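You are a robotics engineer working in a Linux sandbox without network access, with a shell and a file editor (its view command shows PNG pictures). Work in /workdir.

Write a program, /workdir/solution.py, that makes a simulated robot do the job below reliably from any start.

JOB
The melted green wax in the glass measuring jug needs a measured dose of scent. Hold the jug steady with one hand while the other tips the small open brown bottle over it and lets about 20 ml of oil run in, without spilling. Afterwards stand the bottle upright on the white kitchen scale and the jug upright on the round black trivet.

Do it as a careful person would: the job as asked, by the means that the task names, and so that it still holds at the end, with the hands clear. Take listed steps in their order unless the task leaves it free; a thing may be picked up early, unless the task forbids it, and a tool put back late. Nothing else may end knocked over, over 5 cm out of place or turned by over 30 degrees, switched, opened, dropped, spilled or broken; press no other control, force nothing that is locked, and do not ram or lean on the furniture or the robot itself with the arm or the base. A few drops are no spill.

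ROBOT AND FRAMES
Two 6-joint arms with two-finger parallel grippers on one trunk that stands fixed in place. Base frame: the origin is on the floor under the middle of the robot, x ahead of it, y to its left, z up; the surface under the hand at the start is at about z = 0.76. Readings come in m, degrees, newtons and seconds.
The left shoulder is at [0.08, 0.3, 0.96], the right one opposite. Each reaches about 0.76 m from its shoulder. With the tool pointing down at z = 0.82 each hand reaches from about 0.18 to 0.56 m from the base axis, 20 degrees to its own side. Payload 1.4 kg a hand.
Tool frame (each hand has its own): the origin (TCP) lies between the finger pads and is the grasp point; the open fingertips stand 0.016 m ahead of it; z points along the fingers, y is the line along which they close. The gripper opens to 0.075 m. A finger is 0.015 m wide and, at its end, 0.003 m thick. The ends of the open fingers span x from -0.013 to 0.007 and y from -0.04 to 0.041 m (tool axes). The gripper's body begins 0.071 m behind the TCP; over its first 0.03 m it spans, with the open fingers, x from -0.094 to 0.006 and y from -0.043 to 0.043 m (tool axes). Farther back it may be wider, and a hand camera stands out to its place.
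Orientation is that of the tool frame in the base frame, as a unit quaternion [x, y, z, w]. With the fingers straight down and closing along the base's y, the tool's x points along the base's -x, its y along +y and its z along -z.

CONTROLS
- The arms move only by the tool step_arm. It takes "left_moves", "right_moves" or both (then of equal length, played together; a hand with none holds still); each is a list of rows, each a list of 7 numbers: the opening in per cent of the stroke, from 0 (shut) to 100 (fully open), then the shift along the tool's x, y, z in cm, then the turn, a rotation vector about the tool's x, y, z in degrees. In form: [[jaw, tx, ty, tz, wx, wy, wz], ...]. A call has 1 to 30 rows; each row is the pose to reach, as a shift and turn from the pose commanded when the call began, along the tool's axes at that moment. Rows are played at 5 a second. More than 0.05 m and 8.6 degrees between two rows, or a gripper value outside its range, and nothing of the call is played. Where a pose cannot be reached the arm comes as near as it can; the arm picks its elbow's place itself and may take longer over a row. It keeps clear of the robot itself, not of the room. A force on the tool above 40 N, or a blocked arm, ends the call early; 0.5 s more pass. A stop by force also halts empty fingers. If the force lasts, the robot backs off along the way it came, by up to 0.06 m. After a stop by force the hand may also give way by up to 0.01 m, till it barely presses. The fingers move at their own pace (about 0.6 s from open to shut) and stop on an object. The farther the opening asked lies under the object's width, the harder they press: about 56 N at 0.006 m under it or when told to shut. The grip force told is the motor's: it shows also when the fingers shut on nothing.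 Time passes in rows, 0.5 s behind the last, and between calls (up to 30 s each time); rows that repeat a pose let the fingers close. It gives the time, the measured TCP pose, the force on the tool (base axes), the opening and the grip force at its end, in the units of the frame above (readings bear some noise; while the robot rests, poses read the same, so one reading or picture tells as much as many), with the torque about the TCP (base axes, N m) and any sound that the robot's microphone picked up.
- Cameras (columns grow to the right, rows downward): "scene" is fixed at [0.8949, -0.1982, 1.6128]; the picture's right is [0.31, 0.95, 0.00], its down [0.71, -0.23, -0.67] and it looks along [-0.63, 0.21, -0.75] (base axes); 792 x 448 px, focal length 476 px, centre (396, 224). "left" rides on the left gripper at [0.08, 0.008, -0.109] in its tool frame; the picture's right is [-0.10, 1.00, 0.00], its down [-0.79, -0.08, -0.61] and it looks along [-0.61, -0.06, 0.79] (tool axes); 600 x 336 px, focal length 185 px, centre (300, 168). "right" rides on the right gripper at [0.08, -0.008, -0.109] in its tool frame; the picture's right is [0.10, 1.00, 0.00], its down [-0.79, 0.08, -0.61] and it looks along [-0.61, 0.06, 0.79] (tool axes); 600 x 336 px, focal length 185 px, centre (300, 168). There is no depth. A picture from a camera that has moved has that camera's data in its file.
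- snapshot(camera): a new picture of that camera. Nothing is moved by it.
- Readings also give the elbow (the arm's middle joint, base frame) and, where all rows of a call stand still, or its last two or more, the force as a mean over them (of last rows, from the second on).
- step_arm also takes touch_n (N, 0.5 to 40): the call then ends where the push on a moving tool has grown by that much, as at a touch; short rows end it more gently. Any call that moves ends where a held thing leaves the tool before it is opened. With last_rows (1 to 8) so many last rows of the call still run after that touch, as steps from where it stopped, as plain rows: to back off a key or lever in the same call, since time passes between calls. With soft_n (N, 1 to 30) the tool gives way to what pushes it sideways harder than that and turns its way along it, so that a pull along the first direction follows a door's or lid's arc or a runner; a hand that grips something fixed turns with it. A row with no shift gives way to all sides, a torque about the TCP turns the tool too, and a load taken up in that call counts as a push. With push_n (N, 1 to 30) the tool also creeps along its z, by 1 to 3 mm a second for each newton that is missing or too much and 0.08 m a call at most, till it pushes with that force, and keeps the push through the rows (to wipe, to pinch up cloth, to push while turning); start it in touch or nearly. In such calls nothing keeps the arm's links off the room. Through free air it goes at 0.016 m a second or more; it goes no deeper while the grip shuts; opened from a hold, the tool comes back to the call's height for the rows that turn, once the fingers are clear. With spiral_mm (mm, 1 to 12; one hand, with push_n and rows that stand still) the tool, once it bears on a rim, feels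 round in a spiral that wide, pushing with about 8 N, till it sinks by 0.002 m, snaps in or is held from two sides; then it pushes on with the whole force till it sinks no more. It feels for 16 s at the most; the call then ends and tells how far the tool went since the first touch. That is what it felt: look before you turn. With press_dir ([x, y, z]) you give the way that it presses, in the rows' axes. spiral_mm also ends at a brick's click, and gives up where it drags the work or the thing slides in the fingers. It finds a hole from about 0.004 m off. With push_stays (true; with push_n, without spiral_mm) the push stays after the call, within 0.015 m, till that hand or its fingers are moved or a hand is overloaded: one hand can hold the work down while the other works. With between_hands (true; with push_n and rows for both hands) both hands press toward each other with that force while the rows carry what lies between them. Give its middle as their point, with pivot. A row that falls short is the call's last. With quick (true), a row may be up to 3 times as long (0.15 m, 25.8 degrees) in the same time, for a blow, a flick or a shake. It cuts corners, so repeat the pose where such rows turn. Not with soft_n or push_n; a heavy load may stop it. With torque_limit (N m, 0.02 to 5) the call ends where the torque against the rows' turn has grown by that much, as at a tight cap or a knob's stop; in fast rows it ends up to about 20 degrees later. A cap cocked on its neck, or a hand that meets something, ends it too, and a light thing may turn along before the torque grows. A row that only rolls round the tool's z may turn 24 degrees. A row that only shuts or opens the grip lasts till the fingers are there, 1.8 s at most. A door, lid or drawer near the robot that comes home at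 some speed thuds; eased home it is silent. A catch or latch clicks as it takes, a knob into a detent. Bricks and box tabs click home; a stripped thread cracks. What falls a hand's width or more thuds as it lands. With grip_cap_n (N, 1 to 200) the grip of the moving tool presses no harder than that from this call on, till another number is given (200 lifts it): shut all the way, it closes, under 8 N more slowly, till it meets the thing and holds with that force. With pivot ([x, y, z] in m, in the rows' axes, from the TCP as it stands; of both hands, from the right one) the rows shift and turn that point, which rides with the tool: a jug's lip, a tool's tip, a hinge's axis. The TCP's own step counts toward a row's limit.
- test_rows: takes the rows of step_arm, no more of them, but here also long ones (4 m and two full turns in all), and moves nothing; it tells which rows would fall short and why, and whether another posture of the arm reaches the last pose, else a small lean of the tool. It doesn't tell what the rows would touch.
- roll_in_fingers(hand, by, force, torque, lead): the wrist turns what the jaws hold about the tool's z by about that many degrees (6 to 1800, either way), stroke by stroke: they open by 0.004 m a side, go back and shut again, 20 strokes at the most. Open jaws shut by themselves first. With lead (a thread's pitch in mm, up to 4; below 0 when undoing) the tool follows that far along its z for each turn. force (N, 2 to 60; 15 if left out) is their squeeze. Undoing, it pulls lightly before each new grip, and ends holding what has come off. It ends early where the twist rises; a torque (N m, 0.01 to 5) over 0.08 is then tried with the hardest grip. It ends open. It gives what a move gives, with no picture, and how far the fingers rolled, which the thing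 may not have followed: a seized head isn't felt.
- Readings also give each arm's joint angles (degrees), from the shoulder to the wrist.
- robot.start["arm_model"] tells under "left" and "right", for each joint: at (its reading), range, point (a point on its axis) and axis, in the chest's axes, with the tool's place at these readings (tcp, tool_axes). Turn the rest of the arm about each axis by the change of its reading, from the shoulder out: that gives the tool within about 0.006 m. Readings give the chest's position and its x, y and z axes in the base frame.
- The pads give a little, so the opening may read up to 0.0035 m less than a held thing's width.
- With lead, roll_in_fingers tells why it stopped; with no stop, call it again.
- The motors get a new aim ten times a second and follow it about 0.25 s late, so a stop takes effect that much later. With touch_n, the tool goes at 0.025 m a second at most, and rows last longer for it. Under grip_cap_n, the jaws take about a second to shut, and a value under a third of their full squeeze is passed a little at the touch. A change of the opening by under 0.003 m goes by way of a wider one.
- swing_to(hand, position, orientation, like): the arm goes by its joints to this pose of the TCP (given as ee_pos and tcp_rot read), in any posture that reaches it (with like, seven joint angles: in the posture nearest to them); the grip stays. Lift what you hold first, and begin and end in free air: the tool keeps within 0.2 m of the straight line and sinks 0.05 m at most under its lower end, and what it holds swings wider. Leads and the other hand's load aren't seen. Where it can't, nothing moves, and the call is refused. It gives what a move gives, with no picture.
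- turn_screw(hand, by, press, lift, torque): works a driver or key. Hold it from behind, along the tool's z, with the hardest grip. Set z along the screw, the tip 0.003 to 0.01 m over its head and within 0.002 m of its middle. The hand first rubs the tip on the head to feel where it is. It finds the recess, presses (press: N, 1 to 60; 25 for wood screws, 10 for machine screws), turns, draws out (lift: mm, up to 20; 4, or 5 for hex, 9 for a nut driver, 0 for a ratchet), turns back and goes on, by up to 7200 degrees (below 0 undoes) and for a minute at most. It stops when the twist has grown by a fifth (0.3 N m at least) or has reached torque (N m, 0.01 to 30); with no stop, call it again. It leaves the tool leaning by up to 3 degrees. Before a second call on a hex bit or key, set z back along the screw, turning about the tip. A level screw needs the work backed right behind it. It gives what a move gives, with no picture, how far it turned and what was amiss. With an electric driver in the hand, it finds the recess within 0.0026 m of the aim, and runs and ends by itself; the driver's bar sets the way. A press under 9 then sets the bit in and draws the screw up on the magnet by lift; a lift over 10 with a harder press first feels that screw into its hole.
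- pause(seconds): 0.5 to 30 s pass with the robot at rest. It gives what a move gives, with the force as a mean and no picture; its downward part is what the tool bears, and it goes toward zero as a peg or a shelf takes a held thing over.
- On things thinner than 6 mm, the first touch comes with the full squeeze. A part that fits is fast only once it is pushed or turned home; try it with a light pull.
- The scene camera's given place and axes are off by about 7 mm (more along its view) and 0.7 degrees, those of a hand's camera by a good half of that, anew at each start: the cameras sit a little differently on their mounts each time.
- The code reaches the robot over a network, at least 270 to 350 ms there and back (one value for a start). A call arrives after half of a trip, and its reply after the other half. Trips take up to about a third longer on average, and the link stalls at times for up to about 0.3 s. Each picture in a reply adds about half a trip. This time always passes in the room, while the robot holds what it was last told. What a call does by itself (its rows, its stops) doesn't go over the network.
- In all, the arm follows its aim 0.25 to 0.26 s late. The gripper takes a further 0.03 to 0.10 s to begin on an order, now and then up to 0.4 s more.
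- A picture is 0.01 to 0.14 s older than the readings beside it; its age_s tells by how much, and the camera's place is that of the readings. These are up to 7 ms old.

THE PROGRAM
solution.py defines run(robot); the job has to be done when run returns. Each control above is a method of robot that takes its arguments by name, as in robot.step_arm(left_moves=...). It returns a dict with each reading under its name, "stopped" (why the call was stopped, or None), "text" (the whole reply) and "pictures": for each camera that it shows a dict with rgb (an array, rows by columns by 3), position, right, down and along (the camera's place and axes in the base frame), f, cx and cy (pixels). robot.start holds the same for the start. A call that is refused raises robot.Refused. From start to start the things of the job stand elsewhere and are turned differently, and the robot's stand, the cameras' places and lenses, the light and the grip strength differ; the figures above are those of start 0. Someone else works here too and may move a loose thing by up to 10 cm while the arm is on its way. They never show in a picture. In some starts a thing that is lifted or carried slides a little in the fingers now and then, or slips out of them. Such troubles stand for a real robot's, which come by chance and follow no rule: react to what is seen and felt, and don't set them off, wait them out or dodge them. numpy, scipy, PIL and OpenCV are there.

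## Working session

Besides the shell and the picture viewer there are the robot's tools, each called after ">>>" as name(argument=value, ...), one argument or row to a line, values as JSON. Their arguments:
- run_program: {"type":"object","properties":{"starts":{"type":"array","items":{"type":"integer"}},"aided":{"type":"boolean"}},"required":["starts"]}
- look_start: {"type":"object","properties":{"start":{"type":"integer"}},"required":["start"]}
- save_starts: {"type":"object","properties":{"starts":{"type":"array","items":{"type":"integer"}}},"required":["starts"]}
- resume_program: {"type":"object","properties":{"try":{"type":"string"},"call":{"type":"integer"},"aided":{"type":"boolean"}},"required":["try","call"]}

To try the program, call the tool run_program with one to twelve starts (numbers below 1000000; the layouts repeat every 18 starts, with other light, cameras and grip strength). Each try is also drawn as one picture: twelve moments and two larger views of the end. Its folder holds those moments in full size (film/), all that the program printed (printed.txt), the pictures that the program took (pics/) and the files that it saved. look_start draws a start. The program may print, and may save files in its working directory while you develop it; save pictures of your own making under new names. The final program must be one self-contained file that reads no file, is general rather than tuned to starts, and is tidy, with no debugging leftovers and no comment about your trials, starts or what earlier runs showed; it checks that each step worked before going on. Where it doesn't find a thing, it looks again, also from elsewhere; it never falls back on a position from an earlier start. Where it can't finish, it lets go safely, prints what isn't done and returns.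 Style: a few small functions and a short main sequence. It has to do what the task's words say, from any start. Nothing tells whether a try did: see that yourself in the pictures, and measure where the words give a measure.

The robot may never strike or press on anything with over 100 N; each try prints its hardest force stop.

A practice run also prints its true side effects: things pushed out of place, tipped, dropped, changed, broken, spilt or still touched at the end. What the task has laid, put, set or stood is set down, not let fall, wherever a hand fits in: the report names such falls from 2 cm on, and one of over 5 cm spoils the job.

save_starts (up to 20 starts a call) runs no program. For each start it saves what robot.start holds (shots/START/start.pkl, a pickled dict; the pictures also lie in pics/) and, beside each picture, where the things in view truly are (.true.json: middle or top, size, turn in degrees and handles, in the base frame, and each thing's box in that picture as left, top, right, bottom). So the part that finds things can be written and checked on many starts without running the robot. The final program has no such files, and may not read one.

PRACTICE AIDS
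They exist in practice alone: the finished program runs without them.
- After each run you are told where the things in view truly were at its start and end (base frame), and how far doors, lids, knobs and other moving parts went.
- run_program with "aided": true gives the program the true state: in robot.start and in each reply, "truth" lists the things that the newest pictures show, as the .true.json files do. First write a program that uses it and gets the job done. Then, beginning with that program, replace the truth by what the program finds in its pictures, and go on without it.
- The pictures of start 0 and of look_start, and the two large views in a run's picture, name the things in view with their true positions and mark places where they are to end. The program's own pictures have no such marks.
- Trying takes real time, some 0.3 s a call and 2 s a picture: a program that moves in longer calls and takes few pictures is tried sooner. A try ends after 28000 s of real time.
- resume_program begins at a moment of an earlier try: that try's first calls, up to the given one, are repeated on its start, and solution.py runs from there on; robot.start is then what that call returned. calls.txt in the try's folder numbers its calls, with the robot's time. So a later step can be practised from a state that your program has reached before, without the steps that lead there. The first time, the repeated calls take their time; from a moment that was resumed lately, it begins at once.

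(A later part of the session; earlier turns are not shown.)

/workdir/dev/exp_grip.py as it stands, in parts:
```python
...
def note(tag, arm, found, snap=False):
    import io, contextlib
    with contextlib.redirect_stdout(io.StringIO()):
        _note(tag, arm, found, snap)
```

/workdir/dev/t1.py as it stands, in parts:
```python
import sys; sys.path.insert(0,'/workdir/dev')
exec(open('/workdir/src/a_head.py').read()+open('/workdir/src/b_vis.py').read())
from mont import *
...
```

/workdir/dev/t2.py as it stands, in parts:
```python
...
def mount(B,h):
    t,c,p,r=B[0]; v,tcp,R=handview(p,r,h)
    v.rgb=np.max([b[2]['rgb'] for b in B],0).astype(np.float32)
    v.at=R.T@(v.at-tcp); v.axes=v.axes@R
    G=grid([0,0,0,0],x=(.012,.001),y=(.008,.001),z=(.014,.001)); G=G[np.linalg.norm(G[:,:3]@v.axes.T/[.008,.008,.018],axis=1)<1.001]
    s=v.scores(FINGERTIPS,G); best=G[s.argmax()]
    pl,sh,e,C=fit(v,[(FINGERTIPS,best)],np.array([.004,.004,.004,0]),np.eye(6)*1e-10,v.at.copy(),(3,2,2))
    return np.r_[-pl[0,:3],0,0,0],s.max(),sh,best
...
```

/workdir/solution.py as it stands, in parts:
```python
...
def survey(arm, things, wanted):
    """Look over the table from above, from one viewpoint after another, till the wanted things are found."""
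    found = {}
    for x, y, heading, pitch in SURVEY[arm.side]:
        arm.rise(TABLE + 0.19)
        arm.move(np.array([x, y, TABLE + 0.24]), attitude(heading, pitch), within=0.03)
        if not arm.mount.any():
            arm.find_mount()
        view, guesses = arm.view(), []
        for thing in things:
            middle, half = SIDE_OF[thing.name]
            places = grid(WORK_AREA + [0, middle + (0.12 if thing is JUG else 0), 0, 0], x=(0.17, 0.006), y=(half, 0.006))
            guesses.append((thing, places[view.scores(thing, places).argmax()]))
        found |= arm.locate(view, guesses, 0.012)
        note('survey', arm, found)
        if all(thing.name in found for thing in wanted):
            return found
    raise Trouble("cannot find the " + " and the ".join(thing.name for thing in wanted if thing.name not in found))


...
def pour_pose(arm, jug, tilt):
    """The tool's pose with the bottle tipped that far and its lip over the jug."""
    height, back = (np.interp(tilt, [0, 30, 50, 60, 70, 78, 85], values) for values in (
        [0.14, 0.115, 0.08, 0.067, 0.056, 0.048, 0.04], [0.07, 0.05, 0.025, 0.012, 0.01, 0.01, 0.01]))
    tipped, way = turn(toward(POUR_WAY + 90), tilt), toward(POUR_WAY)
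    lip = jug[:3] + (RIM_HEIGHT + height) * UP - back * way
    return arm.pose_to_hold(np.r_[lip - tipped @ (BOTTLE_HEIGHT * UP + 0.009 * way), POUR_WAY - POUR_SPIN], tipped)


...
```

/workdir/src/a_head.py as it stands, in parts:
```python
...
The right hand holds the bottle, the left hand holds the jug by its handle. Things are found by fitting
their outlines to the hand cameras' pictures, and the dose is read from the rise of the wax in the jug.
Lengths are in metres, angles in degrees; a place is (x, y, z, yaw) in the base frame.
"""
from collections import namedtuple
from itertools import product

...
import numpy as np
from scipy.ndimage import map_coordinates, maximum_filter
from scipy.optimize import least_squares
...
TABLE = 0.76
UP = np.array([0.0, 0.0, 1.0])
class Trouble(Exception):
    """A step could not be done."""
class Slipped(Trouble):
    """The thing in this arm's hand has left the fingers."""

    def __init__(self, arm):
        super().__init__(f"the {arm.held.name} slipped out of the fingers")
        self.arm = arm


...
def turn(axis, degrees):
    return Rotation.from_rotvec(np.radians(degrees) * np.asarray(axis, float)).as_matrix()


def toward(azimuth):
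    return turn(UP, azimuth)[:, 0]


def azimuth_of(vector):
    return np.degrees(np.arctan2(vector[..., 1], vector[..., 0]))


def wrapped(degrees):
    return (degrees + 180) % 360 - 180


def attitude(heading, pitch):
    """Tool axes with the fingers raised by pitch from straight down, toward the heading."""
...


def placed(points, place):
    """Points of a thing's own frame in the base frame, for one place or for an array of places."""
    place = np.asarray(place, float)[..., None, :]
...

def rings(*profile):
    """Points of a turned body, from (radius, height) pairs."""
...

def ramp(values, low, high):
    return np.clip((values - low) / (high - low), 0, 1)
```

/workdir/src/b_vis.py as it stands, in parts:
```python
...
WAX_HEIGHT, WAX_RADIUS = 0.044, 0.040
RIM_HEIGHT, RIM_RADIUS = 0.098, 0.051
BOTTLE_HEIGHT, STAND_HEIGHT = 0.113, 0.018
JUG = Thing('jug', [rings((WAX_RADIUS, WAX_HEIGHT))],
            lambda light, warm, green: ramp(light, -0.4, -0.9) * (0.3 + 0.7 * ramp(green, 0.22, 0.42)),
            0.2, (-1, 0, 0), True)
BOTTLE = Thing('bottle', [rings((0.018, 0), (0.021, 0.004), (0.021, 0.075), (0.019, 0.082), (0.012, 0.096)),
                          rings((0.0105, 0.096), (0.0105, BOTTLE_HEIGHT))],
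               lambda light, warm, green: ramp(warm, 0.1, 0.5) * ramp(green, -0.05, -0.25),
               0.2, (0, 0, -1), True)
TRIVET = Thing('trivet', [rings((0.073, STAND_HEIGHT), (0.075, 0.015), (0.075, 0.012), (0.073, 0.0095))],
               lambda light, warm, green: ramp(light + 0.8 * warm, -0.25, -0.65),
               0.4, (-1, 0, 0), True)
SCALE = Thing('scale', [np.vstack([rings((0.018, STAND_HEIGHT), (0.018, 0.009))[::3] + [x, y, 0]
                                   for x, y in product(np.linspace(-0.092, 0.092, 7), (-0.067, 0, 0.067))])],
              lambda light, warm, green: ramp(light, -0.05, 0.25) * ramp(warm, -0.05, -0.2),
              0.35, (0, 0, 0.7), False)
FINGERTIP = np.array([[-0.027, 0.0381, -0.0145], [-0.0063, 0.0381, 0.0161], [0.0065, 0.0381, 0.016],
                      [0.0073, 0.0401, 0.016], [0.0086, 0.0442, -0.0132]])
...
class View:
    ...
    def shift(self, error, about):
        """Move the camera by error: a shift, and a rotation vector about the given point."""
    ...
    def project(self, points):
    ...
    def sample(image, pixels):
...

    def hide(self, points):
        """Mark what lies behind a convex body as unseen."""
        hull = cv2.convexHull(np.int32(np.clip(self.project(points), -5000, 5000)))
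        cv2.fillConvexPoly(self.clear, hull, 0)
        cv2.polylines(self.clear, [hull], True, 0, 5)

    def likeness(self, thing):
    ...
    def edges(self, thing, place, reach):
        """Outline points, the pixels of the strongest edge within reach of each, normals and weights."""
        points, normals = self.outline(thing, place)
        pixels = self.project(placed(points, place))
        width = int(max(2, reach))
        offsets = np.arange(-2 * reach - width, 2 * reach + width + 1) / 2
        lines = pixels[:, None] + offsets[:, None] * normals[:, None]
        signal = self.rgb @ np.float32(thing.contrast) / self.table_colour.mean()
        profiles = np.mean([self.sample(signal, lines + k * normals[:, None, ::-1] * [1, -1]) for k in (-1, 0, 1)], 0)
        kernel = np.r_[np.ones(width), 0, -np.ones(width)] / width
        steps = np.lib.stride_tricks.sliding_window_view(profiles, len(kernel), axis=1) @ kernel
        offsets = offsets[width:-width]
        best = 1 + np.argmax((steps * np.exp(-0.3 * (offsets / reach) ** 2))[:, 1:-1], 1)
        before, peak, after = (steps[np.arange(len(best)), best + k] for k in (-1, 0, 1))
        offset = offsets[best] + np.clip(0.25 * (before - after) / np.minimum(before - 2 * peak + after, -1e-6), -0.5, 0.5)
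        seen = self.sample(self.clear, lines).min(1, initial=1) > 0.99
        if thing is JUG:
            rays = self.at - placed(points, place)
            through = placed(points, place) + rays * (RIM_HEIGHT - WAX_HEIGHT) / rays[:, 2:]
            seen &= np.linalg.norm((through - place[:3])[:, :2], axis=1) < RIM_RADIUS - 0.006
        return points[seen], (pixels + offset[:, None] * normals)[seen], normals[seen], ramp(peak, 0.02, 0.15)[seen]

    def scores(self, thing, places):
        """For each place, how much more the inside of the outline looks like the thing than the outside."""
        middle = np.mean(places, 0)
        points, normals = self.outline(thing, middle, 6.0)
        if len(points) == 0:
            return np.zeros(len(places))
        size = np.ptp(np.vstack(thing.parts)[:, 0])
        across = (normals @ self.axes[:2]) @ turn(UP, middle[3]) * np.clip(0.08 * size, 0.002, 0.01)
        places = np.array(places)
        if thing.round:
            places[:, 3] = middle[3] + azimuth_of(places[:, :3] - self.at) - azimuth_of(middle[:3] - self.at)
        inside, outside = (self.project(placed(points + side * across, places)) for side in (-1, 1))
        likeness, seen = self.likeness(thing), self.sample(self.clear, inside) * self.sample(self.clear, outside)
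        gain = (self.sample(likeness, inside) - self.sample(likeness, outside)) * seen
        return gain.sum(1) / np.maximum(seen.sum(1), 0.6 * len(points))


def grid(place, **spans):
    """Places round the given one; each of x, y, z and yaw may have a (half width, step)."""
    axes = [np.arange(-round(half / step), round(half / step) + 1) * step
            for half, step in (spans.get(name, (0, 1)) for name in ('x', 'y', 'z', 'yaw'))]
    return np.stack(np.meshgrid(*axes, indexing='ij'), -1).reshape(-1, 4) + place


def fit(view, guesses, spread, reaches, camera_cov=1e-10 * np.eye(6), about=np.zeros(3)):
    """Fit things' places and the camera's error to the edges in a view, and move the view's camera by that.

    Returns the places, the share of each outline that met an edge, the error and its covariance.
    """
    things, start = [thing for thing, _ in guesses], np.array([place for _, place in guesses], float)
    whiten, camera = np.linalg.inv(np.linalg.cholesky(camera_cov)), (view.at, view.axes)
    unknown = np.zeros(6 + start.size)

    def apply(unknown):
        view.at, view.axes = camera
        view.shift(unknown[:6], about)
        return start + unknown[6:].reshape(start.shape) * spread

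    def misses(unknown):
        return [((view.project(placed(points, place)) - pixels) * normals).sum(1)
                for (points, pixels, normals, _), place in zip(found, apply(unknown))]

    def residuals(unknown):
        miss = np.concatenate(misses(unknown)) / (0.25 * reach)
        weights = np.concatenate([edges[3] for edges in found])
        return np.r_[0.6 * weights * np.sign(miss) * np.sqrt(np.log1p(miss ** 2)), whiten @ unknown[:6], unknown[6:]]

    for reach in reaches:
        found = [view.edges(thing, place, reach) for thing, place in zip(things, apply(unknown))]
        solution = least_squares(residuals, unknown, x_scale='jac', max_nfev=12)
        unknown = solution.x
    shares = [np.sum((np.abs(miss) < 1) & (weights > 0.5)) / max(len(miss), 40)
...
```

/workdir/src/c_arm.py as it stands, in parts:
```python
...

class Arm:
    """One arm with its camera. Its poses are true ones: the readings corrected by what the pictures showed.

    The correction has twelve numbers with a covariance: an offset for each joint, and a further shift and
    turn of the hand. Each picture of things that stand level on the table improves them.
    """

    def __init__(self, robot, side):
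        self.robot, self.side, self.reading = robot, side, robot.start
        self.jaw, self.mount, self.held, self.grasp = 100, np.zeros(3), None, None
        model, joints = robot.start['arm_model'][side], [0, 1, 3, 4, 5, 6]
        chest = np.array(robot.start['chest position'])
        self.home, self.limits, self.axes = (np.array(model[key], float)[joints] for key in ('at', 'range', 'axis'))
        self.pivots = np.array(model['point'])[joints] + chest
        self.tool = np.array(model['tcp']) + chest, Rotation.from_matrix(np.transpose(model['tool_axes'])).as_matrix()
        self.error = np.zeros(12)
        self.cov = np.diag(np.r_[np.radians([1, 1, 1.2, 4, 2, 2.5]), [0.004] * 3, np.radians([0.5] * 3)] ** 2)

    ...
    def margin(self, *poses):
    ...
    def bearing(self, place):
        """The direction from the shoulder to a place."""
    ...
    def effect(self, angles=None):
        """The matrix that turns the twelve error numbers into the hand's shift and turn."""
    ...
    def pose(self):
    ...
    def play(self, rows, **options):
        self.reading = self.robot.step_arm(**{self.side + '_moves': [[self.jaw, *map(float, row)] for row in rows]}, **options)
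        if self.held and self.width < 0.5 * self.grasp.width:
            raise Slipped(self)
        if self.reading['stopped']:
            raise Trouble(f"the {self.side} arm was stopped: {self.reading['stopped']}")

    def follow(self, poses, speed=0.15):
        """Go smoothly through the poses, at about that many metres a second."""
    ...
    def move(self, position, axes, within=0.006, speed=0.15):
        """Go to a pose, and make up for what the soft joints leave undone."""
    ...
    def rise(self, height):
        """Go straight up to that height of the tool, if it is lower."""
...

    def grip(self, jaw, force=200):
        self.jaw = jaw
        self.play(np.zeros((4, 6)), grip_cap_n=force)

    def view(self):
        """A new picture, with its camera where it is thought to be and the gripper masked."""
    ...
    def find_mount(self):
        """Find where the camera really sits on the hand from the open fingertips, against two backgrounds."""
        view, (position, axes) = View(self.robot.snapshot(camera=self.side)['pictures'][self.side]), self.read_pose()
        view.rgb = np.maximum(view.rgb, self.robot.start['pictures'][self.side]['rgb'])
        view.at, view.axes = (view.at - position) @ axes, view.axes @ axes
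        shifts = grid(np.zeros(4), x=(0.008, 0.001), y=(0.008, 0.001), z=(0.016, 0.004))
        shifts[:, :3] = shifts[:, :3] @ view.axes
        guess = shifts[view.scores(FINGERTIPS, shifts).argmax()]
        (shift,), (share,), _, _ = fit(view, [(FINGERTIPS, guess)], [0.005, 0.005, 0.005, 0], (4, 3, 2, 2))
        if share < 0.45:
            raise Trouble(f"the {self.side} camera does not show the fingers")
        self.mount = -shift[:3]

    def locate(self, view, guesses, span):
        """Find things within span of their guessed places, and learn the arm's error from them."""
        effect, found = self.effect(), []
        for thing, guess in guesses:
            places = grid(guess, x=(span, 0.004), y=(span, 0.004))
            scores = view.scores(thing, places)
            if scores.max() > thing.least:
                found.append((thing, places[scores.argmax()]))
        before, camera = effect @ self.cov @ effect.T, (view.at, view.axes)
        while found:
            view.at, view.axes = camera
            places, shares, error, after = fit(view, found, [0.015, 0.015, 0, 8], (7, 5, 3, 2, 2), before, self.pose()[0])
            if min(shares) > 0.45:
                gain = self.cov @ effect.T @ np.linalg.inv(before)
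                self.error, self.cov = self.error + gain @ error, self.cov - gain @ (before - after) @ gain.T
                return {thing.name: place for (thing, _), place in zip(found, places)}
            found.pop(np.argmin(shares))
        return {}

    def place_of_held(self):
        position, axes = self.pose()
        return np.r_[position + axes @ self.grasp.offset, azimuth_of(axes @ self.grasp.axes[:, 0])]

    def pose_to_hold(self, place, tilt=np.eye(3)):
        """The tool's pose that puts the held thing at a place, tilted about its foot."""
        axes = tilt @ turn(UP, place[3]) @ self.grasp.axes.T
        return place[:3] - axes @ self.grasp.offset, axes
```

View /tmp/m.png

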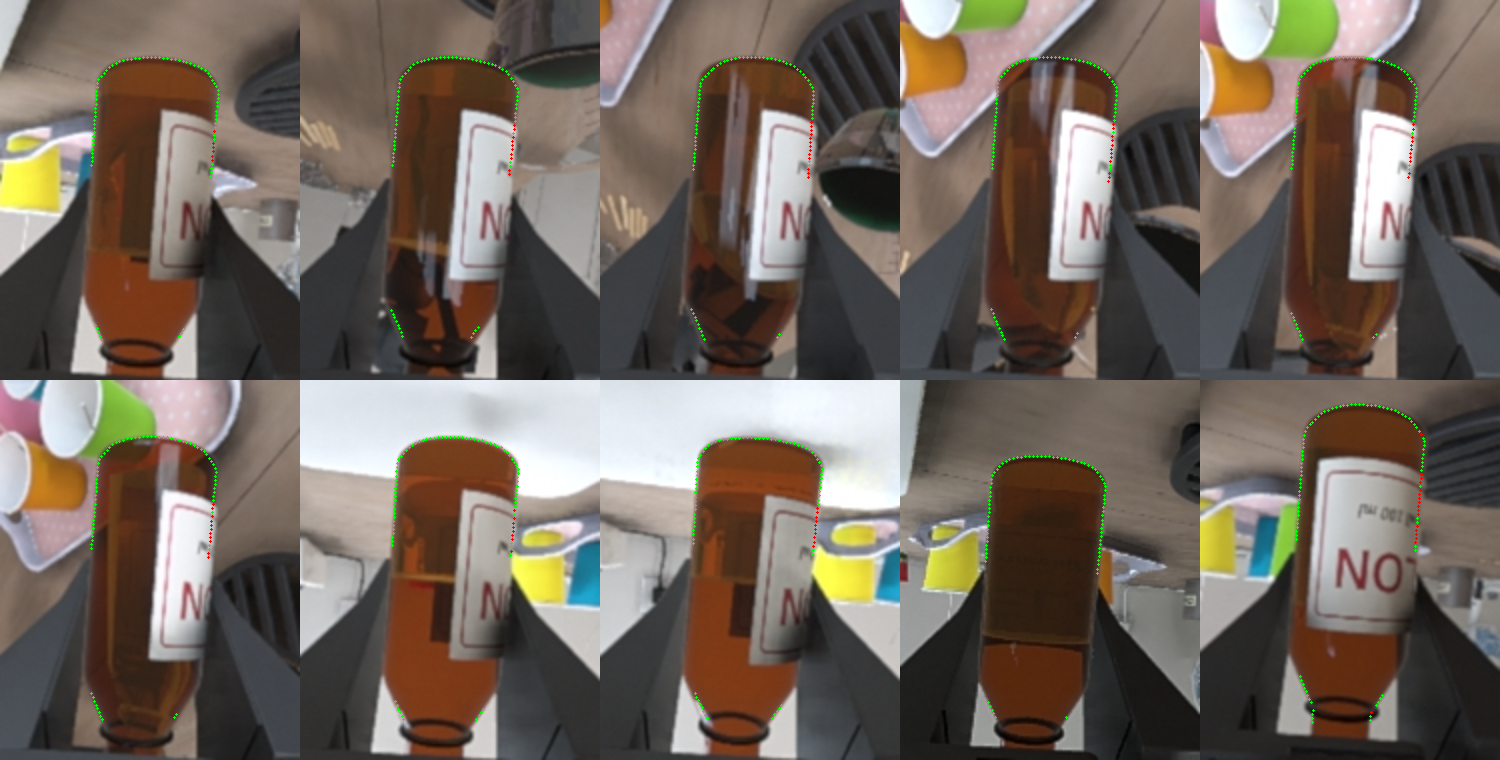

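```bash
cd /workdir
cp -r src dev/src_ctx2
python3 - <<'E'
import re
p='/workdir/src/a_head.py'; s=open(p).read()
s=s.replace('''their outlines to the hand cameras' pictures, and the dose is read from the rise of the wax in the jug.
''','''their outlines to the hand cameras' pictures. The dose is metered by the bottle's tilt: the left camera
shows where the oil begins to run, and each degree beyond that lets a known amount out.
''').replace('from scipy.ndimage import map_coordinates, maximum_filter','from scipy.ndimage import map_coordinates')
s=s.replace('''    """The thing in this arm's hand has left the fingers."""''','''    """The thing in this arm's hand is no longer held as it was taken."""''').replace('slipped out of the fingers','slipped in the fingers')
s=s.replace('''def ramp(values''','''def apart(place, other):
    return np.linalg.norm((place - other)[..., :2], axis=-1)


def ramp(values''')
s+='''def grid(place, **spans):
    """Places round the given one; each of x, y, z and yaw may have a (half width, step)."""
    axes = [np.arange(-round(half / step), round(half / step) + 1) * step
            for half, step in (spans.get(name, (0, 1)) for name in ('x', 'y', 'z', 'yaw'))]
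    return np.stack(np.meshgrid(*axes, indexing='ij'), -1).reshape(-1, 4) + place


'''
open(p,'w').write(s)
p='/workdir/src/b_vis.py'; s=open(p).read()
s=re.sub(r'def grid\(place.*?\+ place\n\n\n','',s,flags=re.S)
s=s.replace('''FINGERTIP = np''','''JUG_FOOT = rings((0.035, 0.004), (WAX_RADIUS, WAX_HEIGHT))
SPOUT_DRIP = np.linspace([-0.046, 0, 0.059], [-0.061, 0, 0.097], 14)
HANDLE_BEND = np.array([[0.081, 0, 0.085], [0.084, 0, 0.083], [0.086, 0, 0.079]])
FINGERTIP = np''')
s=s.replace('''    def hide(self, points):
        """Mark what lies behind a convex body as unseen."""
        hull = cv2.convexHull(np.int32(np.clip(self.project(points), -5000, 5000)))
        cv2.fillConvexPoly(self.clear, hull, 0)
        cv2.polylines(self.clear, [hull], True, 0, 5)
''','''    def cover(self, points):
        """The pixels that a convex body covers, as ones among zeros."""
        hull = cv2.convexHull(np.int32(np.clip(self.project(points), -5000, 5000)))
        return cv2.fillConvexPoly(np.zeros_like(self.clear), hull, 1)

    def hide(self, points):
        """Mark what lies behind a convex body as unseen."""
        self.clear *= 1 - cv2.dilate(self.cover(points), np.ones((5, 5)))
''')
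s=s.replace('''seen &= np.linalg.norm((through - place[:3])[:, :2], axis=1) < RIM_RADIUS - 0.006''','''seen &= apart(through, place[:3]) < RIM_RADIUS - 0.006''')
s=s.replace('''        return gain.sum(1) / np.maximum(seen.sum(1), 0.6 * len(points))

''','''        return gain.sum(1) / np.maximum(seen.sum(1), 0.6 * len(points))

    def peaks(self, thing, places):
        """The best few places at which the thing seems to be, well apart from each other."""
        scores = self.scores(thing, places)
        for _ in range(3):
            if scores.max() > thing.least:
                best = places[scores.argmax()]
                scores[apart(places, best) < 0.03] = 0
                yield best

    def handle_scores(self, jug):
        """For each whole degree, the signs that the jug's handle points that way.

        The signs are the handle's dark bend and, opposite, the green run of wax under the spout.
        """
        self.hide(placed(JUG_FOOT, jug))
        places = np.c_[np.tile(jug[:3], (360, 1)), np.arange(360)]
        red, green, blue = np.moveaxis(np.log(cv2.GaussianBlur(self.rgb, (0, 0), 0.6) + 15), 2, 0)

        def stands_out(image, points, shifts, fully):
            pixels = np.array([self.project(placed(points + shift, places)) for shift in [0, *shifts, *-shifts]])
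            middle, *around = self.sample(image, pixels)
            return np.mean(ramp(middle - np.max(around, 0), 0, fully) * self.sample(self.clear, pixels).min(0), 1)

        return (stands_out(2 * green - red - blue, SPOUT_DRIP, np.array([[0, 0.007, 0]]), 0.2)
                + 0.4 * stands_out(-red, HANDLE_BEND, np.array([[0.016, 0, 0], [0, 0.014, 0]]), 0.6))

    def shows_splashes(self, earlier):
        """Whether the wax has specks that an earlier view lacks; both views are in the jug's own frame."""
        now, before = (view.rgb.mean(2) / view.table_colour.mean() for view in (self, earlier))
        near = np.ones((5, 5))
        change = np.maximum(now - cv2.dilate(before, near), cv2.erode(before, near) - now)
        wax = self.cover(rings((WAX_RADIUS - 0.005, WAX_HEIGHT))) * self.cover(rings((RIM_RADIUS - 0.009, RIM_HEIGHT)))
        return np.sum(change * wax > 0.15) >= 4

''')
open(p,'w').write(s)

p='/workdir/src/c_arm.py'; s=open(p).read()
s=s.replace('''class Arm:
''','''# The held thing's foot and axes in the tool frame, the grip's width, and the place it was taken from.
Grasp = namedtuple('Grasp', 'offset axes width origin')


class Arm:
''')
s=s.replace('''self.jaw, self.mount, self.held, self.grasp = 100, np.zeros(3), None, None''','''self.jaw, self.mount, self.held, self.grasp, self.seen = 100, np.zeros(3), None, None, {}''')
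s=s.replace('self.width < 0.5 * self.grasp.width','self.width < self.grasp.width - 0.005')
s=s.replace('''        if share < 0.45:
            raise Trouble(f"the {self.side} camera does not show the fingers")
        self.mount = -shift[:3]
''','''        if share > SURE:
            self.mount = -shift[:3]
''')
a=s.index('    def locate('); b=s.index('    def place_of_held')
s=s[:a]+'''    def locate(self, view, guesses, span_x, span_y=None):
        """Find things near their guessed places, and learn the arm's error from them."""
        effect, (position, axes), camera = self.effect(), self.pose(), (view.at, view.axes)
        before, step = effect @ self.cov @ effect.T, 0.004 if span_x < 0.1 else 0.006
        if self.held:
            body = JUG_FOOT if self.held is JUG else BOTTLE.parts[0]
            view.hide((body @ self.grasp.axes.T + self.grasp.offset) @ axes.T + position)

        def fitted(sightings):
            view.at, view.axes = camera
            return fit(view, sightings, [0.015, 0.015, 0, 8], (7, 5, 3, 2, 2), before, position)

        found = []
        for thing, guess in guesses:
            view.at, view.axes = camera
            peaks = list(view.peaks(thing, grid(guess, x=(span_x, step), y=(span_y or span_x, step))))
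            found += islice(((thing, peak) for peak in peaks if fitted([(thing, peak)])[1][0] > SURE), 1)
        while found:
            places, shares, error, after = fitted(found)
            if min(shares) > SURE:
                gain = self.cov @ effect.T @ np.linalg.inv(before)
                self.error, self.cov = self.error + gain @ error, self.cov - gain @ (before - after) @ gain.T
                found = {thing.name: place for (thing, _), place in zip(found, places)}
                self.seen |= found
                return found
            found.pop(np.argmin(shares))
        return {}

    def take(self, thing, place, force, widths):
        """Shut the fingers on a thing that stands at that place; the pads centre it and set it square."""
        self.grip(0, force)
        if not widths[0] < self.width < widths[1]:
            raise Trouble(f"the fingers missed the {thing.name}")
        position, axes = self.pose()
        up, side = UP @ axes * [1, 0, 1], np.sign(toward(place[3] + 90) @ axes) * [0, 1, 0]
        up /= np.linalg.norm(up)
        self.held = thing
        self.grasp = Grasp((place[:3] - position) @ axes * [1, 0, 1], np.c_[np.cross(side, up), side, up], self.width, place)

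    def check_grip(self):
        """See how far the held thing has slid, and allow for it. Returns the view in the thing's own frame."""
        self.play(np.zeros((1, 6)))
        view, (position, axes), (offset, inner, *_) = self.view(), self.pose(), self.grasp
        view.at, view.axes = ((view.at - position) @ axes - offset) @ inner, view.axes @ axes @ inner
        places = grid([0, 0, -0.02, 0], x=(0.024, 0.004), z=(0.04, 0.002))
        guess = places[view.scores(self.held, places).argmax()]
        (slide,), (share,), _, _ = fit(view, [(self.held, guess)], [0.006, 0.003, 0.006, 0], (7, 5, 3, 2, 2))
        if share > SURE and np.linalg.norm(slide) > 0.006:
            offset = offset + inner @ slide[:3]
            if self.held is JUG:
                # The jug does not slide along: it swings down about the line between the pads.
                wax, was = (foot + WAX_HEIGHT * inner[:, 2] for foot in (offset, self.grasp.offset))
                inner = turn([0, 1, 0], azimuth_of(wax[[2, 0]]) - azimuth_of(was[[2, 0]])) @ inner
                offset = wax - WAX_HEIGHT * inner[:, 2]
            self.grasp = self.grasp._replace(offset=offset, axes=inner)
            if np.linalg.norm(offset - self.first_offset) > self.held.play:
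                raise Slipped(self)
        return view

'''+s[b:]
open(p,'w').write(s)
E
sed -n 1,25p src/b_vis.py
```

```text
# ---------------------------------------------------------------- the things' shapes and looks

# parts: convex point sets; likeness: how much a pixel's colour, set against the table's, is the thing's;
# least: the score that counts as a sighting; contrast: the mix of red, green and blue that is higher
# inside its outline than outside; round: alike from all sides.
Thing = namedtuple('Thing', 'name parts likeness least contrast round')

WAX_HEIGHT, WAX_RADIUS = 0.044, 0.040
RIM_HEIGHT, RIM_RADIUS = 0.098, 0.051
BOTTLE_HEIGHT, STAND_HEIGHT = 0.113, 0.018

JUG = Thing('jug', [rings((WAX_RADIUS, WAX_HEIGHT))],
            lambda light, warm, green: ramp(light, -0.4, -0.9) * (0.3 + 0.7 * ramp(green, 0.22, 0.42)),
            0.2, (-1, 0, 0), True)
BOTTLE = Thing('bottle', [rings((0.018, 0), (0.021, 0.004), (0.021, 0.075), (0.019, 0.082), (0.012, 0.096)),
                          rings((0.0105, 0.096), (0.0105, BOTTLE_HEIGHT))],
               lambda light, warm, green: ramp(warm, 0.1, 0.5) * ramp(green, -0.05, -0.25),
               0.2, (0, 0, -1), True)
TRIVET = Thing('trivet', [rings((0.073, STAND_HEIGHT), (0.075, 0.015), (0.075, 0.012), (0.073, 0.0095))],
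               lambda light, warm, green: ramp(light + 0.8 * warm, -0.25, -0.65),
               0.4, (-1, 0, 0), True)
SCALE = Thing('scale', [np.vstack([rings((0.018, STAND_HEIGHT), (0.018, 0.009))[::3] + [x, y, 0]
                                   for x, y in product(np.linspace(-0.092, 0.092, 7), (-0.067, 0, 0.067))])],
              lambda light, warm, green: ramp(light, -0.05, 0.25) * ramp(warm, -0.05, -0.2),
              0.35, (0, 0, 0.7), False)
```

```bash
cd /workdir; python3 - <<'E'
p='/workdir/src/a_head.py'; s=open(p).read()
s=s.replace('from itertools import product','from itertools import islice, product')
open(p,'w').write(s)
p='/workdir/src/b_vis.py'; s=open(p).read()
s=s.replace('''# inside its outline than outside; round: alike from all sides.
Thing = namedtuple('Thing', 'name parts likeness least contrast round')
''','''# inside its outline than outside; round: alike from all sides; grip, width: where the pads hold it.
Thing = namedtuple('Thing', 'name parts likeness least contrast round grip width', defaults=(None, None))

SURE = 0.45  # a thing counts as found when this share of its outline lies on edges''')
s=s.replace('''0.2, (-1, 0, 0), True)''','''0.2, (-1, 0, 0), True, np.array([0.071, 0, 0.085]), 0.012)''')
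s=s.replace('''0.2, (0, 0, -1), True)''','''0.2, (0, 0, -1), True, np.array([0, 0, 0.052]), 0.041)''')
open(p,'w').write(s)
p='/workdir/src/c_arm.py'; s=open(p).read()
s=s.replace('''            if np.linalg.norm(offset - self.first_offset) > self.held.play:''','''            if np.linalg.norm(offset @ inner + self.held.grip) > 0.016 or abs(inner[2, 2]) < 0.37:''')
s=s.replace('def take(self, thing, place, force, widths)','def take(self, thing, place)').replace('''        self.grip(0, force)
        if not widths[0] < self.width < widths[1]:''','''        self.grip(0)
        if abs(self.width - thing.width) > 0.005:''')
s=s.replace('''    def grip(self, jaw, force=200):
        self.jaw = jaw
        self.play(np.zeros((4, 6)), grip_cap_n=force)''','''    def grip(self, jaw):
        self.jaw, self.held = jaw, None
        self.play(np.zeros((4, 6)), grip_cap_n=70)''')
s=s.rstrip('\n')+'''

    def carry(self, place, height, within=0.008):
        """Bring the held thing, upright, to that height over a place."""
        self.move(*self.pose_to_hold(place + [0, 0, height, 0]), within, speed=0.1)


'''
open(p,'w').write(s)
E
cat > src/d_job.py <<'E'
# ---------------------------------------------------------------- finding and taking

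VIEWPOINTS = {'left': [(0.40, 0.22, -15, 5), (0.34, 0.12, 0, 0), (0.34, 0.33, -25, 5), (0.47, 0.2, -10, 15)],
              'right': [(0.40, -0.16, 20, 15), (0.40, -0.05, 10, 10), (0.34, -0.26, 30, 10), (0.33, -0.1, 10, 5)]}
CARRY_HEIGHT = 0.045
BOTTLE_PITCH = 55
HOLD_PITCH, HOLD_TURN = -46, 117  # the jug is carried from the side, its handle turned this far left of the arm


def survey(arm, *wanted):
    """Look over the table from above, from one viewpoint after another, till the wanted things are found."""
    things, found = {thing.name: thing for thing in (*wanted, TRIVET, SCALE)}.values(), {}
    for x, y, heading, pitch in VIEWPOINTS[arm.side]:
        arm.rise(TABLE + 0.19)
        arm.move(np.array([x, y, TABLE + 0.24]), attitude(heading, pitch), within=0.03)
        if not arm.mount.any():
            arm.find_mount()
        found |= arm.locate(arm.view(), [(thing, np.array([0.44, y, TABLE, 0])) for thing in things], 0.19, 0.36)
        if arm.mount.any() and all(thing.name in found for thing in wanted):
            return found[wanted[0].name]
    raise Trouble("cannot see the " + " and the ".join(thing.name for thing in wanted))


def see_again(arm, view, thing, place, span):
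    found = arm.locate(view, [(thing, place)], span)
    if not found:
        raise Trouble(f"the {thing.name} is not where it should be")
    return np.r_[found[thing.name][:3], place[3]]


def take_bottle(arm):
    """Grip the bottle round its body, and hold it ready over the scale."""
    bottle = survey(arm, BOTTLE, SCALE)
    bottle[3] = arm.bearing(bottle)
    axes = attitude(bottle[3], BOTTLE_PITCH)
    arm.move(bottle[:3] + BOTTLE.grip - 0.13 * axes[:, 2] + 0.06 * UP, axes, within=0.015)
    for gap in (0.13, 0.08, 0.04, 0):
        arm.move(bottle[:3] + BOTTLE.grip - gap * axes[:, 2], axes, within=0.004 + gap / 12, speed=0.08)
        bottle = see_again(arm, arm.view(), BOTTLE, bottle, 0.012 + gap / 6)
    arm.take(BOTTLE, bottle)
    arm.carry(bottle, CARRY_HEIGHT)
    arm.check_grip()
    arm.carry(spot_on(arm, SCALE), 0.03, within=0.02)


def clear_best(scores):
    """The direction with the best score, if it stands well above all others."""
    best = np.argmax(gaussian_filter1d(scores, 2, mode='wrap'))
    return best if scores[best] > scores[np.abs(wrapped(np.arange(360) - best)) > 20].max() + 0.25 else None


def find_jug(arm):
    """The jug's place with its handle's direction, from as many close views as it takes."""
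    jug, scores = survey(arm, JUG, TRIVET), np.zeros(360)
    for count, (swing, distance) in enumerate([(-30, 0.24), (35, 0.24), (0, 0.21), (-60, 0.26), (70, 0.26)]):
        attitudes = [attitude(arm.bearing(jug) + swing, pitch) for pitch in range(-16, 41, 8)]
        poses = [(jug[:3] + WAX_HEIGHT * UP - axes @ (distance * turn([0, 1, 0], -22)[:, 2] + CAMERA), axes) for axes in attitudes]
        arm.move(*max(poses, key=lambda pose: min(8, arm.margin(pose))), within=0.03)
        view = arm.view()
        found = arm.locate(view, [(JUG, jug)], 0.12)
        if found:
            scores *= apart(found['jug'], jug) < 0.03
            jug = found['jug']
            scores += view.handle_scores(jug)
            if count and clear_best(scores) is not None:
                return np.r_[jug[:3], clear_best(scores)]
    raise Trouble("cannot see the jug's handle")


def handle_pose(jug, pitch, reverse=False, above=0.0):
    """The pose that pinches the handle's top bar; reversed, the hand faces the other way."""
    return placed(JUG.grip[None], jug)[0] + above * UP, attitude(jug[3] + 180 * reverse, pitch)


def take_handle(arm, jug, pitch, reverse=False):
    position, axes = arm.pose()
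    over = handle_pose(jug, 10 if reverse else pitch, reverse, 0.07)
    headings = [wrapped(azimuth_of(facing[:, 1]) - 90 - arm.bearing(jug)) for facing in (axes, over[1])]
    arm.follow([((position + over[0]) / 2 + 0.01 * UP, attitude(arm.bearing(jug) + np.mean(headings), max(pitch, 10))), over])
    arm.move(*over, within=0.01, speed=0.08)
    view = arm.view()
    jug = see_again(arm, view, JUG, jug, 0.03)
    handle = clear_best(view.handle_scores(jug))
    if handle is not None:
        if abs(wrapped(handle - jug[3])) > 20:
            raise Trouble("the jug's handle is not where it should be")
        jug[3] += wrapped(handle - jug[3])
    for above in (0.04, 0):
        arm.move(*handle_pose(jug, pitch, reverse, above), within=0.003 + above / 10, speed=0.08)
        jug[:3] = arm.locate(arm.view(), [(JUG, jug)], 0.012).get('jug', jug)[:3]
    arm.take(JUG, jug)


def turning_path(arm, jug, reverse):
    """Places through which the jug turns, beside the trivet, till its handle points to the left."""
    goal = np.array([np.clip(jug[0], 0.38, 0.47), max(jug[1], arm.seen['trivet'][1] + 0.15), TABLE, 0])
    goal[3] = arm.bearing(goal) + HOLD_TURN - 6
    most = 60 if reverse else 300
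    way = np.r_[(goal - jug)[:3], most - (jug[3] - goal[3] + most) % 360]
    return [jug + way * np.r_[[min(1, 3 * share)] * 3, share] for share in np.linspace(0, 1, 13)]


def turn_jug(arm, jug):
    """Turn the jug round by its handle, gripped from above in whichever way the arm can follow."""
    def room(style):
        poses = [handle_pose(place, *style) for place in turning_path(arm, jug, style[1])[::3]]
        return min(6, arm.margin(handle_pose(jug, *style, 0.07), *poses))

    pitch, reverse = max([(10, False), (20, False), (27, True), (27, False), (35, True)], key=room)
    take_handle(arm, jug, pitch, reverse)
    path = turning_path(arm, arm.grasp.origin, reverse)
    arm.follow([arm.pose_to_hold(place + [0, 0, 0.018, 0]) for place in path], 0.1)
    set_down(arm, path[-1])
    return path[-1]


def take_jug(arm):
    """Grip the jug's handle from the side, after turning the jug where that needs it, and lift it."""
    jug = find_jug(arm)
    if arm.margin(handle_pose(jug, HOLD_PITCH), handle_pose(jug, HOLD_PITCH, above=0.07)) < 5:
        jug = turn_jug(arm, jug)
    take_handle(arm, jug, HOLD_PITCH)
    arm.carry(arm.grasp.origin, CARRY_HEIGHT)
    arm.check_grip()


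# ---------------------------------------------------------------- pouring

POUR_PLACE = np.array([0.43, 0.03, TABLE, 78])
POUR_WAY, POUR_SPIN = 135, 45  # where the bottle's mouth points, and how far right of that the hand heads
BRIM_TILTS = 77, 82            # the range of tilts in which the oil begins to run
DOSE_TILT = 20 / 3.4           # beyond the brim each degree lets 3.4 ml out


def pour_pose(arm, jug, tilt):
    """The tool's pose with the bottle tipped that far and its lip over the jug."""
    height, back = (np.interp(tilt, [0, 30, 50, 60, 70, 78, 85], values) for values in (
        [0.14, 0.115, 0.08, 0.067, 0.056, 0.048, 0.04], [0.09, 0.05, 0.025, 0.012, 0.01, 0.01, 0.01]))
    tipped, way = turn(toward(POUR_WAY + 90), tilt), toward(POUR_WAY)
    lip = jug[:3] + (RIM_HEIGHT + height) * UP - back * way
    return arm.pose_to_hold(np.r_[lip - tipped @ (BOTTLE_HEIGHT * UP + 0.009 * way), POUR_WAY - POUR_SPIN], tipped)


def tip(arm, jug, goal):
    """Tip the bottle over the jug, forward or back, to that tilt."""
    tilts = np.linspace(arm.tilt_of_held(), goal, 8)[1:]
    arm.follow([pour_pose(arm, jug, tilt) for tilt in tilts], 0.08)


def find_brim(left, right, jug):
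    """Tip the bottle on in small steps; returns the tilt at which the first oil reaches the wax."""
    earlier = left.check_grip()
    for aim in np.arange(BRIM_TILTS[0] - 1, BRIM_TILTS[1] + DOSE_TILT / 2, 0.5):
        dry = right.tilt_of_held()
        right.follow([pour_pose(right, jug, aim)], 0.05)
        view = left.check_grip()
        if view.shows_splashes(earlier) and right.tilt_of_held() > BRIM_TILTS[0]:
            return np.clip((dry + right.tilt_of_held()) / 2, *BRIM_TILTS)
        earlier = view
    raise Trouble("no oil is seen to run into the jug")


def dose(left, right):
    """Hold the jug up in the middle and let the dose of oil run in."""
    if not right.held:
        take_bottle(right)
    if not left.held:
        take_jug(left)
    left.carry(POUR_PLACE, CARRY_HEIGHT)
    left.check_grip()
    left.carry(POUR_PLACE, CARRY_HEIGHT)
    jug = left.place_of_held()
    right.check_grip()
    right.rise(pour_pose(right, jug, 0)[0][2])
    right.move(*pour_pose(right, jug, 0), within=0.01)
    try:
        tip(right, jug, 45)
        jug = right.locate(right.view(), [(JUG, jug), (TRIVET, left.seen['trivet'])], 0.03).get('jug', jug)
        right.check_grip()
        tip(right, jug, BRIM_TILTS[0] - 4)
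        right.move(*pour_pose(right, jug, BRIM_TILTS[0] - 3), within=0.004, speed=0.05)
        right.brim = right.brim or find_brim(left, right, jug)
        for _ in range(30):
            short = right.brim + DOSE_TILT - right.tilt_of_held()
            if short < 0.25:
                break
            right.follow([pour_pose(right, jug, right.tilt_of_held() + np.clip(short / 2, 0.3, 1))], 0.05)
            left.check_grip()
        else:
            raise Trouble("the bottle cannot be tipped far enough")
        right.play(np.zeros((25, 6)))
    finally:
        tip(right, jug, 0)


# ---------------------------------------------------------------- putting down

def spot_on(arm, stand):
    """The place for the arm's load on the scale's pan or on the trivet, as last seen."""
    place = arm.seen[stand.name]
    middle = place[:3] + STAND_HEIGHT * UP + (0.012 * toward(place[3]) if stand is SCALE else 0)
    return np.r_[middle, arm.bearing(middle) + (0 if stand is SCALE else HOLD_TURN)]


def set_down(arm, place):
    """Lower the held thing onto the place below it, till it gets there or stops sinking, and let go."""
    if arm.place_of_held()[2] > place[2] + 0.012:
        arm.follow([arm.pose_to_hold(place + [0, 0, 0.008, 0])], 0.05)
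    heights = [arm.place_of_held()[2] - place[2]]
    while heights[-1] > 0 and (len(heights) < 5 or heights[-5] - heights[-1] > 0.001 or heights[-1] > 0.008):
        if len(heights) > 15:
            raise Trouble(f"something is in the way under the {arm.held.name}")
        arm.play([np.r_[-0.3 * UP @ arm.pose()[1], 0, 0, 0]] * 2)
        heights.append(arm.place_of_held()[2] - place[2])
    let_go(arm)


def let_go(arm):
    """Open the fingers and draw the hand away, back from the bottle or up from the jug."""
    arm.grip(100)
    position, axes = arm.pose()
    if arm.side == 'right' and position[2] < TABLE + 0.15:
        arm.move(position - 0.09 * axes[:, 2], axes, within=0.02, speed=0.08)
    arm.rise(TABLE + 0.16)


def put_on(arm, thing, stand, take, glances):
    """Stand the thing on the scale or the trivet, after another look at that, and see that it stands there."""
    if not arm.held:
        take(arm)
    for x, y, height in glances:
        place = spot_on(arm, stand) + [x, y, 0, 0]
        arm.carry(np.r_[place[:3], arm.bearing(place) + (HOLD_TURN if thing is JUG else 0)], height, within=0.02)
        if arm.locate(arm.view(), [(stand, arm.seen[stand.name])], 0.12):
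            break
    else:
        raise Trouble(f"cannot see the {stand.name}")
    place = spot_on(arm, stand)
    arm.carry(place, 0.03, within=0.015)
    arm.check_grip()
    arm.carry(place, 0.025, within=0.005)
    set_down(arm, place)
    for back, height in ((0.1, 0.17), (0.05, 0.22), (0.14, 0.2)):
        arm.rise(TABLE + 0.2)
        arm.move(place[:3] - back * toward(arm.bearing(place)) + height * UP, attitude(arm.bearing(place), 10), within=0.03)
        found = arm.locate(arm.view(), [(thing, place), (stand, arm.seen[stand.name])], 0.04)
        if thing.name in found:
            return
    raise Trouble(f"the {thing.name} is not seen standing on the {stand.name}")


def put_back(arm):
    """Stand what the hand still holds where it was taken from, and let go."""
    if arm.held is BOTTLE and 0.01 < arm.width < BOTTLE.width - 0.005:
        arm.grasp = arm.grasp._replace(offset=-0.1 * arm.grasp.axes[:, 2], width=arm.width)  # held by its neck
    if not arm.held or arm.width < arm.grasp.width - 0.005:
        return let_go(arm)
    here = arm.place_of_held()
    if apart(here, arm.grasp.origin) > 0.03:
        arm.carry(np.r_[here[:2], TABLE, here[3]], CARRY_HEIGHT)
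        arm.carry(arm.grasp.origin, CARRY_HEIGHT)
        here = arm.grasp.origin
    set_down(arm, np.r_[here[:2], TABLE, here[3]])


# ---------------------------------------------------------------- the job

def make_room(left, right, trouble):
    """After a trouble: loads go to where they wait, one that slipped is put back, empty hands draw away."""
    slipped = trouble.arm if isinstance(trouble, Slipped) else None
    if right.held and right is not slipped:
        right.carry(spot_on(right, SCALE), 0.03, within=0.02)
    if left.held and left is not slipped:
        left.carry(left.grasp.origin, CARRY_HEIGHT)
    for arm in (left, right):
        if arm is slipped or not arm.held:
            put_back(arm)


def run(robot):
    left, right = Arm(robot, 'left'), Arm(robot, 'right')
    steps = {"dose the wax": lambda: dose(left, right),
             "stand the bottle on the scale": lambda: put_on(
                 right, BOTTLE, SCALE, take_bottle, [(-0.1, 0, 0.1), (-0.14, 0.05, 0.06), (-0.06, -0.06, 0.13)]),
             "stand the jug on the trivet": lambda: put_on(
                 left, JUG, TRIVET, take_jug, [(0, 0.1, 0.03), (-0.06, 0.05, 0.04), (0, -0.05, 0.04)])}
    trouble = None
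    for _ in range(7):
        try:
            if trouble:
                make_room(left, right, trouble)
            for name in list(steps):
                steps[name]()
                del steps[name]
            return
        except (Trouble, robot.Refused) as error:
            trouble = error
            print(f"Trouble: {trouble}")
    for arm in (left, right):
        with suppress(Trouble, robot.Refused):
            put_back(arm)
    print("Not done: " + "; ".join(steps))
E
python3 - <<'E'
p='/workdir/src/a_head.py'; s=open(p).read()
s=s.replace('from itertools','from contextlib import suppress\nfrom itertools').replace('import map_coordinates','import gaussian_filter1d, map_coordinates')
open(p,'w').write(s)
p='/workdir/src/c_arm.py'; s=open(p).read()
s=s.replace('''    def pose_to_hold(''','''    def tilt_of_held(self):
        return np.degrees(np.arccos(min(1, UP @ self.pose()[1] @ self.grasp.axes[:, 2])))

    def pose_to_hold(''').replace("None, None, {}\n","None, None, {}\n        self.brim = None\n")
s=s.replace("# The held thing's foot","CAMERA = np.array([0.08, 0, -0.109])  # in the tool frame\n\n# The held thing's foot")
open(p,'w').write(s)
E
cat > src/z_dev.py <<'E'


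# ---- DEV ONLY
import pickle, traceback, sys
LOG = []
TRUTH = {}
class Spy:
    def __init__(self, robot):
        self.robot, self.start, self.Refused = robot, robot.start, robot.Refused
        self.last = robot.start; self.take(robot.start); LOG.append(('start', None, robot.start))
    def take(self, reply):
        for t in reply.get('truth') or []:
            if 'centre' not in t: continue
            c = np.array(t['centre'], float); y = t.get('yaw', 0); n = t['name']
            if n == 'glass measuring jug': TRUTH['jug'] = np.r_[c + 0.02 * toward(y) - 0.049 * UP, wrapped(y + 180), t.get('tilt', 0)]
            if n == 'trivet': TRUTH['trivet'] = np.r_[c - 0.009 * UP, 0, 0]
            if n == 'kitchen scale': TRUTH['scale'] = np.r_[c - 0.009 * UP, wrapped(y + 90), 0]
            if n == 'fragrance oil bottle': TRUTH['bottle'] = np.r_[c - 0.0565 * UP, 0, t.get('tilt', 0)]
    def step_arm(self, **k):
        self.last = self.robot.step_arm(**k); LOG.append(('step', k, {a: b for a, b in self.last.items() if a != 'truth'})); return self.last
    def snapshot(self, **k):
        r = self.robot.snapshot(**k); self.take(r); LOG.append(('snap', k, {**self.last, **r})); return r
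TEXT = []
def note(tag, arm, found, extra=''):
    LOG.append(('note', tag, dict(side=arm.side, error=arm.error.copy(), cov=arm.cov.copy(), mount=arm.mount, found={k: v.copy() for k, v in found.items()}, grasp=arm.grasp and tuple(arm.grasp), held=arm.held and arm.held.name, truth=dict(TRUTH))))
    with np.printoptions(precision=0, suppress=True, linewidth=200):
        TEXT.append(' '.join(['%5.1f #%d %s %-12s' % (arm.robot.last['time_s'], sum(l[0] == 'snap' for l in LOG) - 1, arm.side[0], tag), 'w%.1f' % (1000 * arm.width), extra,
              *['| %s z%.0f' % (n, 1000 * (p[2] - TABLE)) + (' off %s t%.0f' % ((p[:3] - TRUTH[n][:3]) * 1000, TRUTH[n][4]) + (' az%+.0f' % wrapped(p[3] - TRUTH[n][3]) if n == 'jug' else '') if n in TRUTH else '') for n, p in found.items()]]))
def _wrap(owner, name, after):
    f = getattr(owner, name) if owner else globals()[name]
    def g(*a, **k):
        who = sys._getframe(1).f_code.co_name
        if who == 'see_again': who = sys._getframe(2).f_code.co_name
        try: r = f(*a, **k)
        except Exception as e:
            if owner: TEXT.append('   !! %s in %s/%s' % (e, who, name))
            raise
        after(who, r, *a); return r
    setattr(owner, name, g) if owner else globals().__setitem__(name, g)
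_wrap(Arm, 'locate', lambda who, r, arm, *a: note(who, arm, r))
_wrap(Arm, 'take', lambda who, r, arm, thing, place: note('take', arm, {thing.name: arm.place_of_held()}, 'F%.0f tcp %s' % (arm.reading[arm.side + '_grasp_force'], np.round(-1000 * arm.grasp.offset @ arm.grasp.axes))))
ARMS = {}
_wrap(Arm, '__init__', lambda who, r, arm, robot, side: ARMS.__setitem__(side, arm))
_wrap(Arm, 'check_grip', lambda who, r, arm: note('grip/' + who, arm, {arm.held.name: arm.place_of_held()}, 'tilt %.1f' % arm.tilt_of_held() + (' btilt %.2f (%s)' % (ARMS['right'].tilt_of_held(), TRUTH.get('bottle', [0] * 5)[4]) if ARMS['right'].held and ARMS['right'].tilt_of_held() > 60 else '')))
_wrap(None, 'find_jug', lambda who, r, arm: note('HANDLE', arm, {'jug': r}))
_wrap(None, 'find_brim', lambda who, r, *a: TEXT.append('BRIM %.2f' % r))
_let_go = let_go
def let_go(arm):
    if arm.held:
        if TRUTH: arm.robot.snapshot(camera=arm.side)
        note('release', arm, {arm.held.name: arm.place_of_held()}, 'Fz %.1f' % arm.reading[arm.side + '_force'][2])
    _let_go(arm)
_run = run
def run(robot):
    try:
        _run(Spy(robot))
    finally:
        pickle.dump(LOG, open('log.pkl', 'wb')); open('notes.txt', 'w').write('\n'.join(TEXT) + '\n')
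E
cat src/*.py > solution.py; python3 -c "import ast;ast.parse(open('solution.py').read())"; python3 -m pyflakes solution.py 2>/dev/null; wc solution.py
```

```text
  868  5323 44714 solution.py
```

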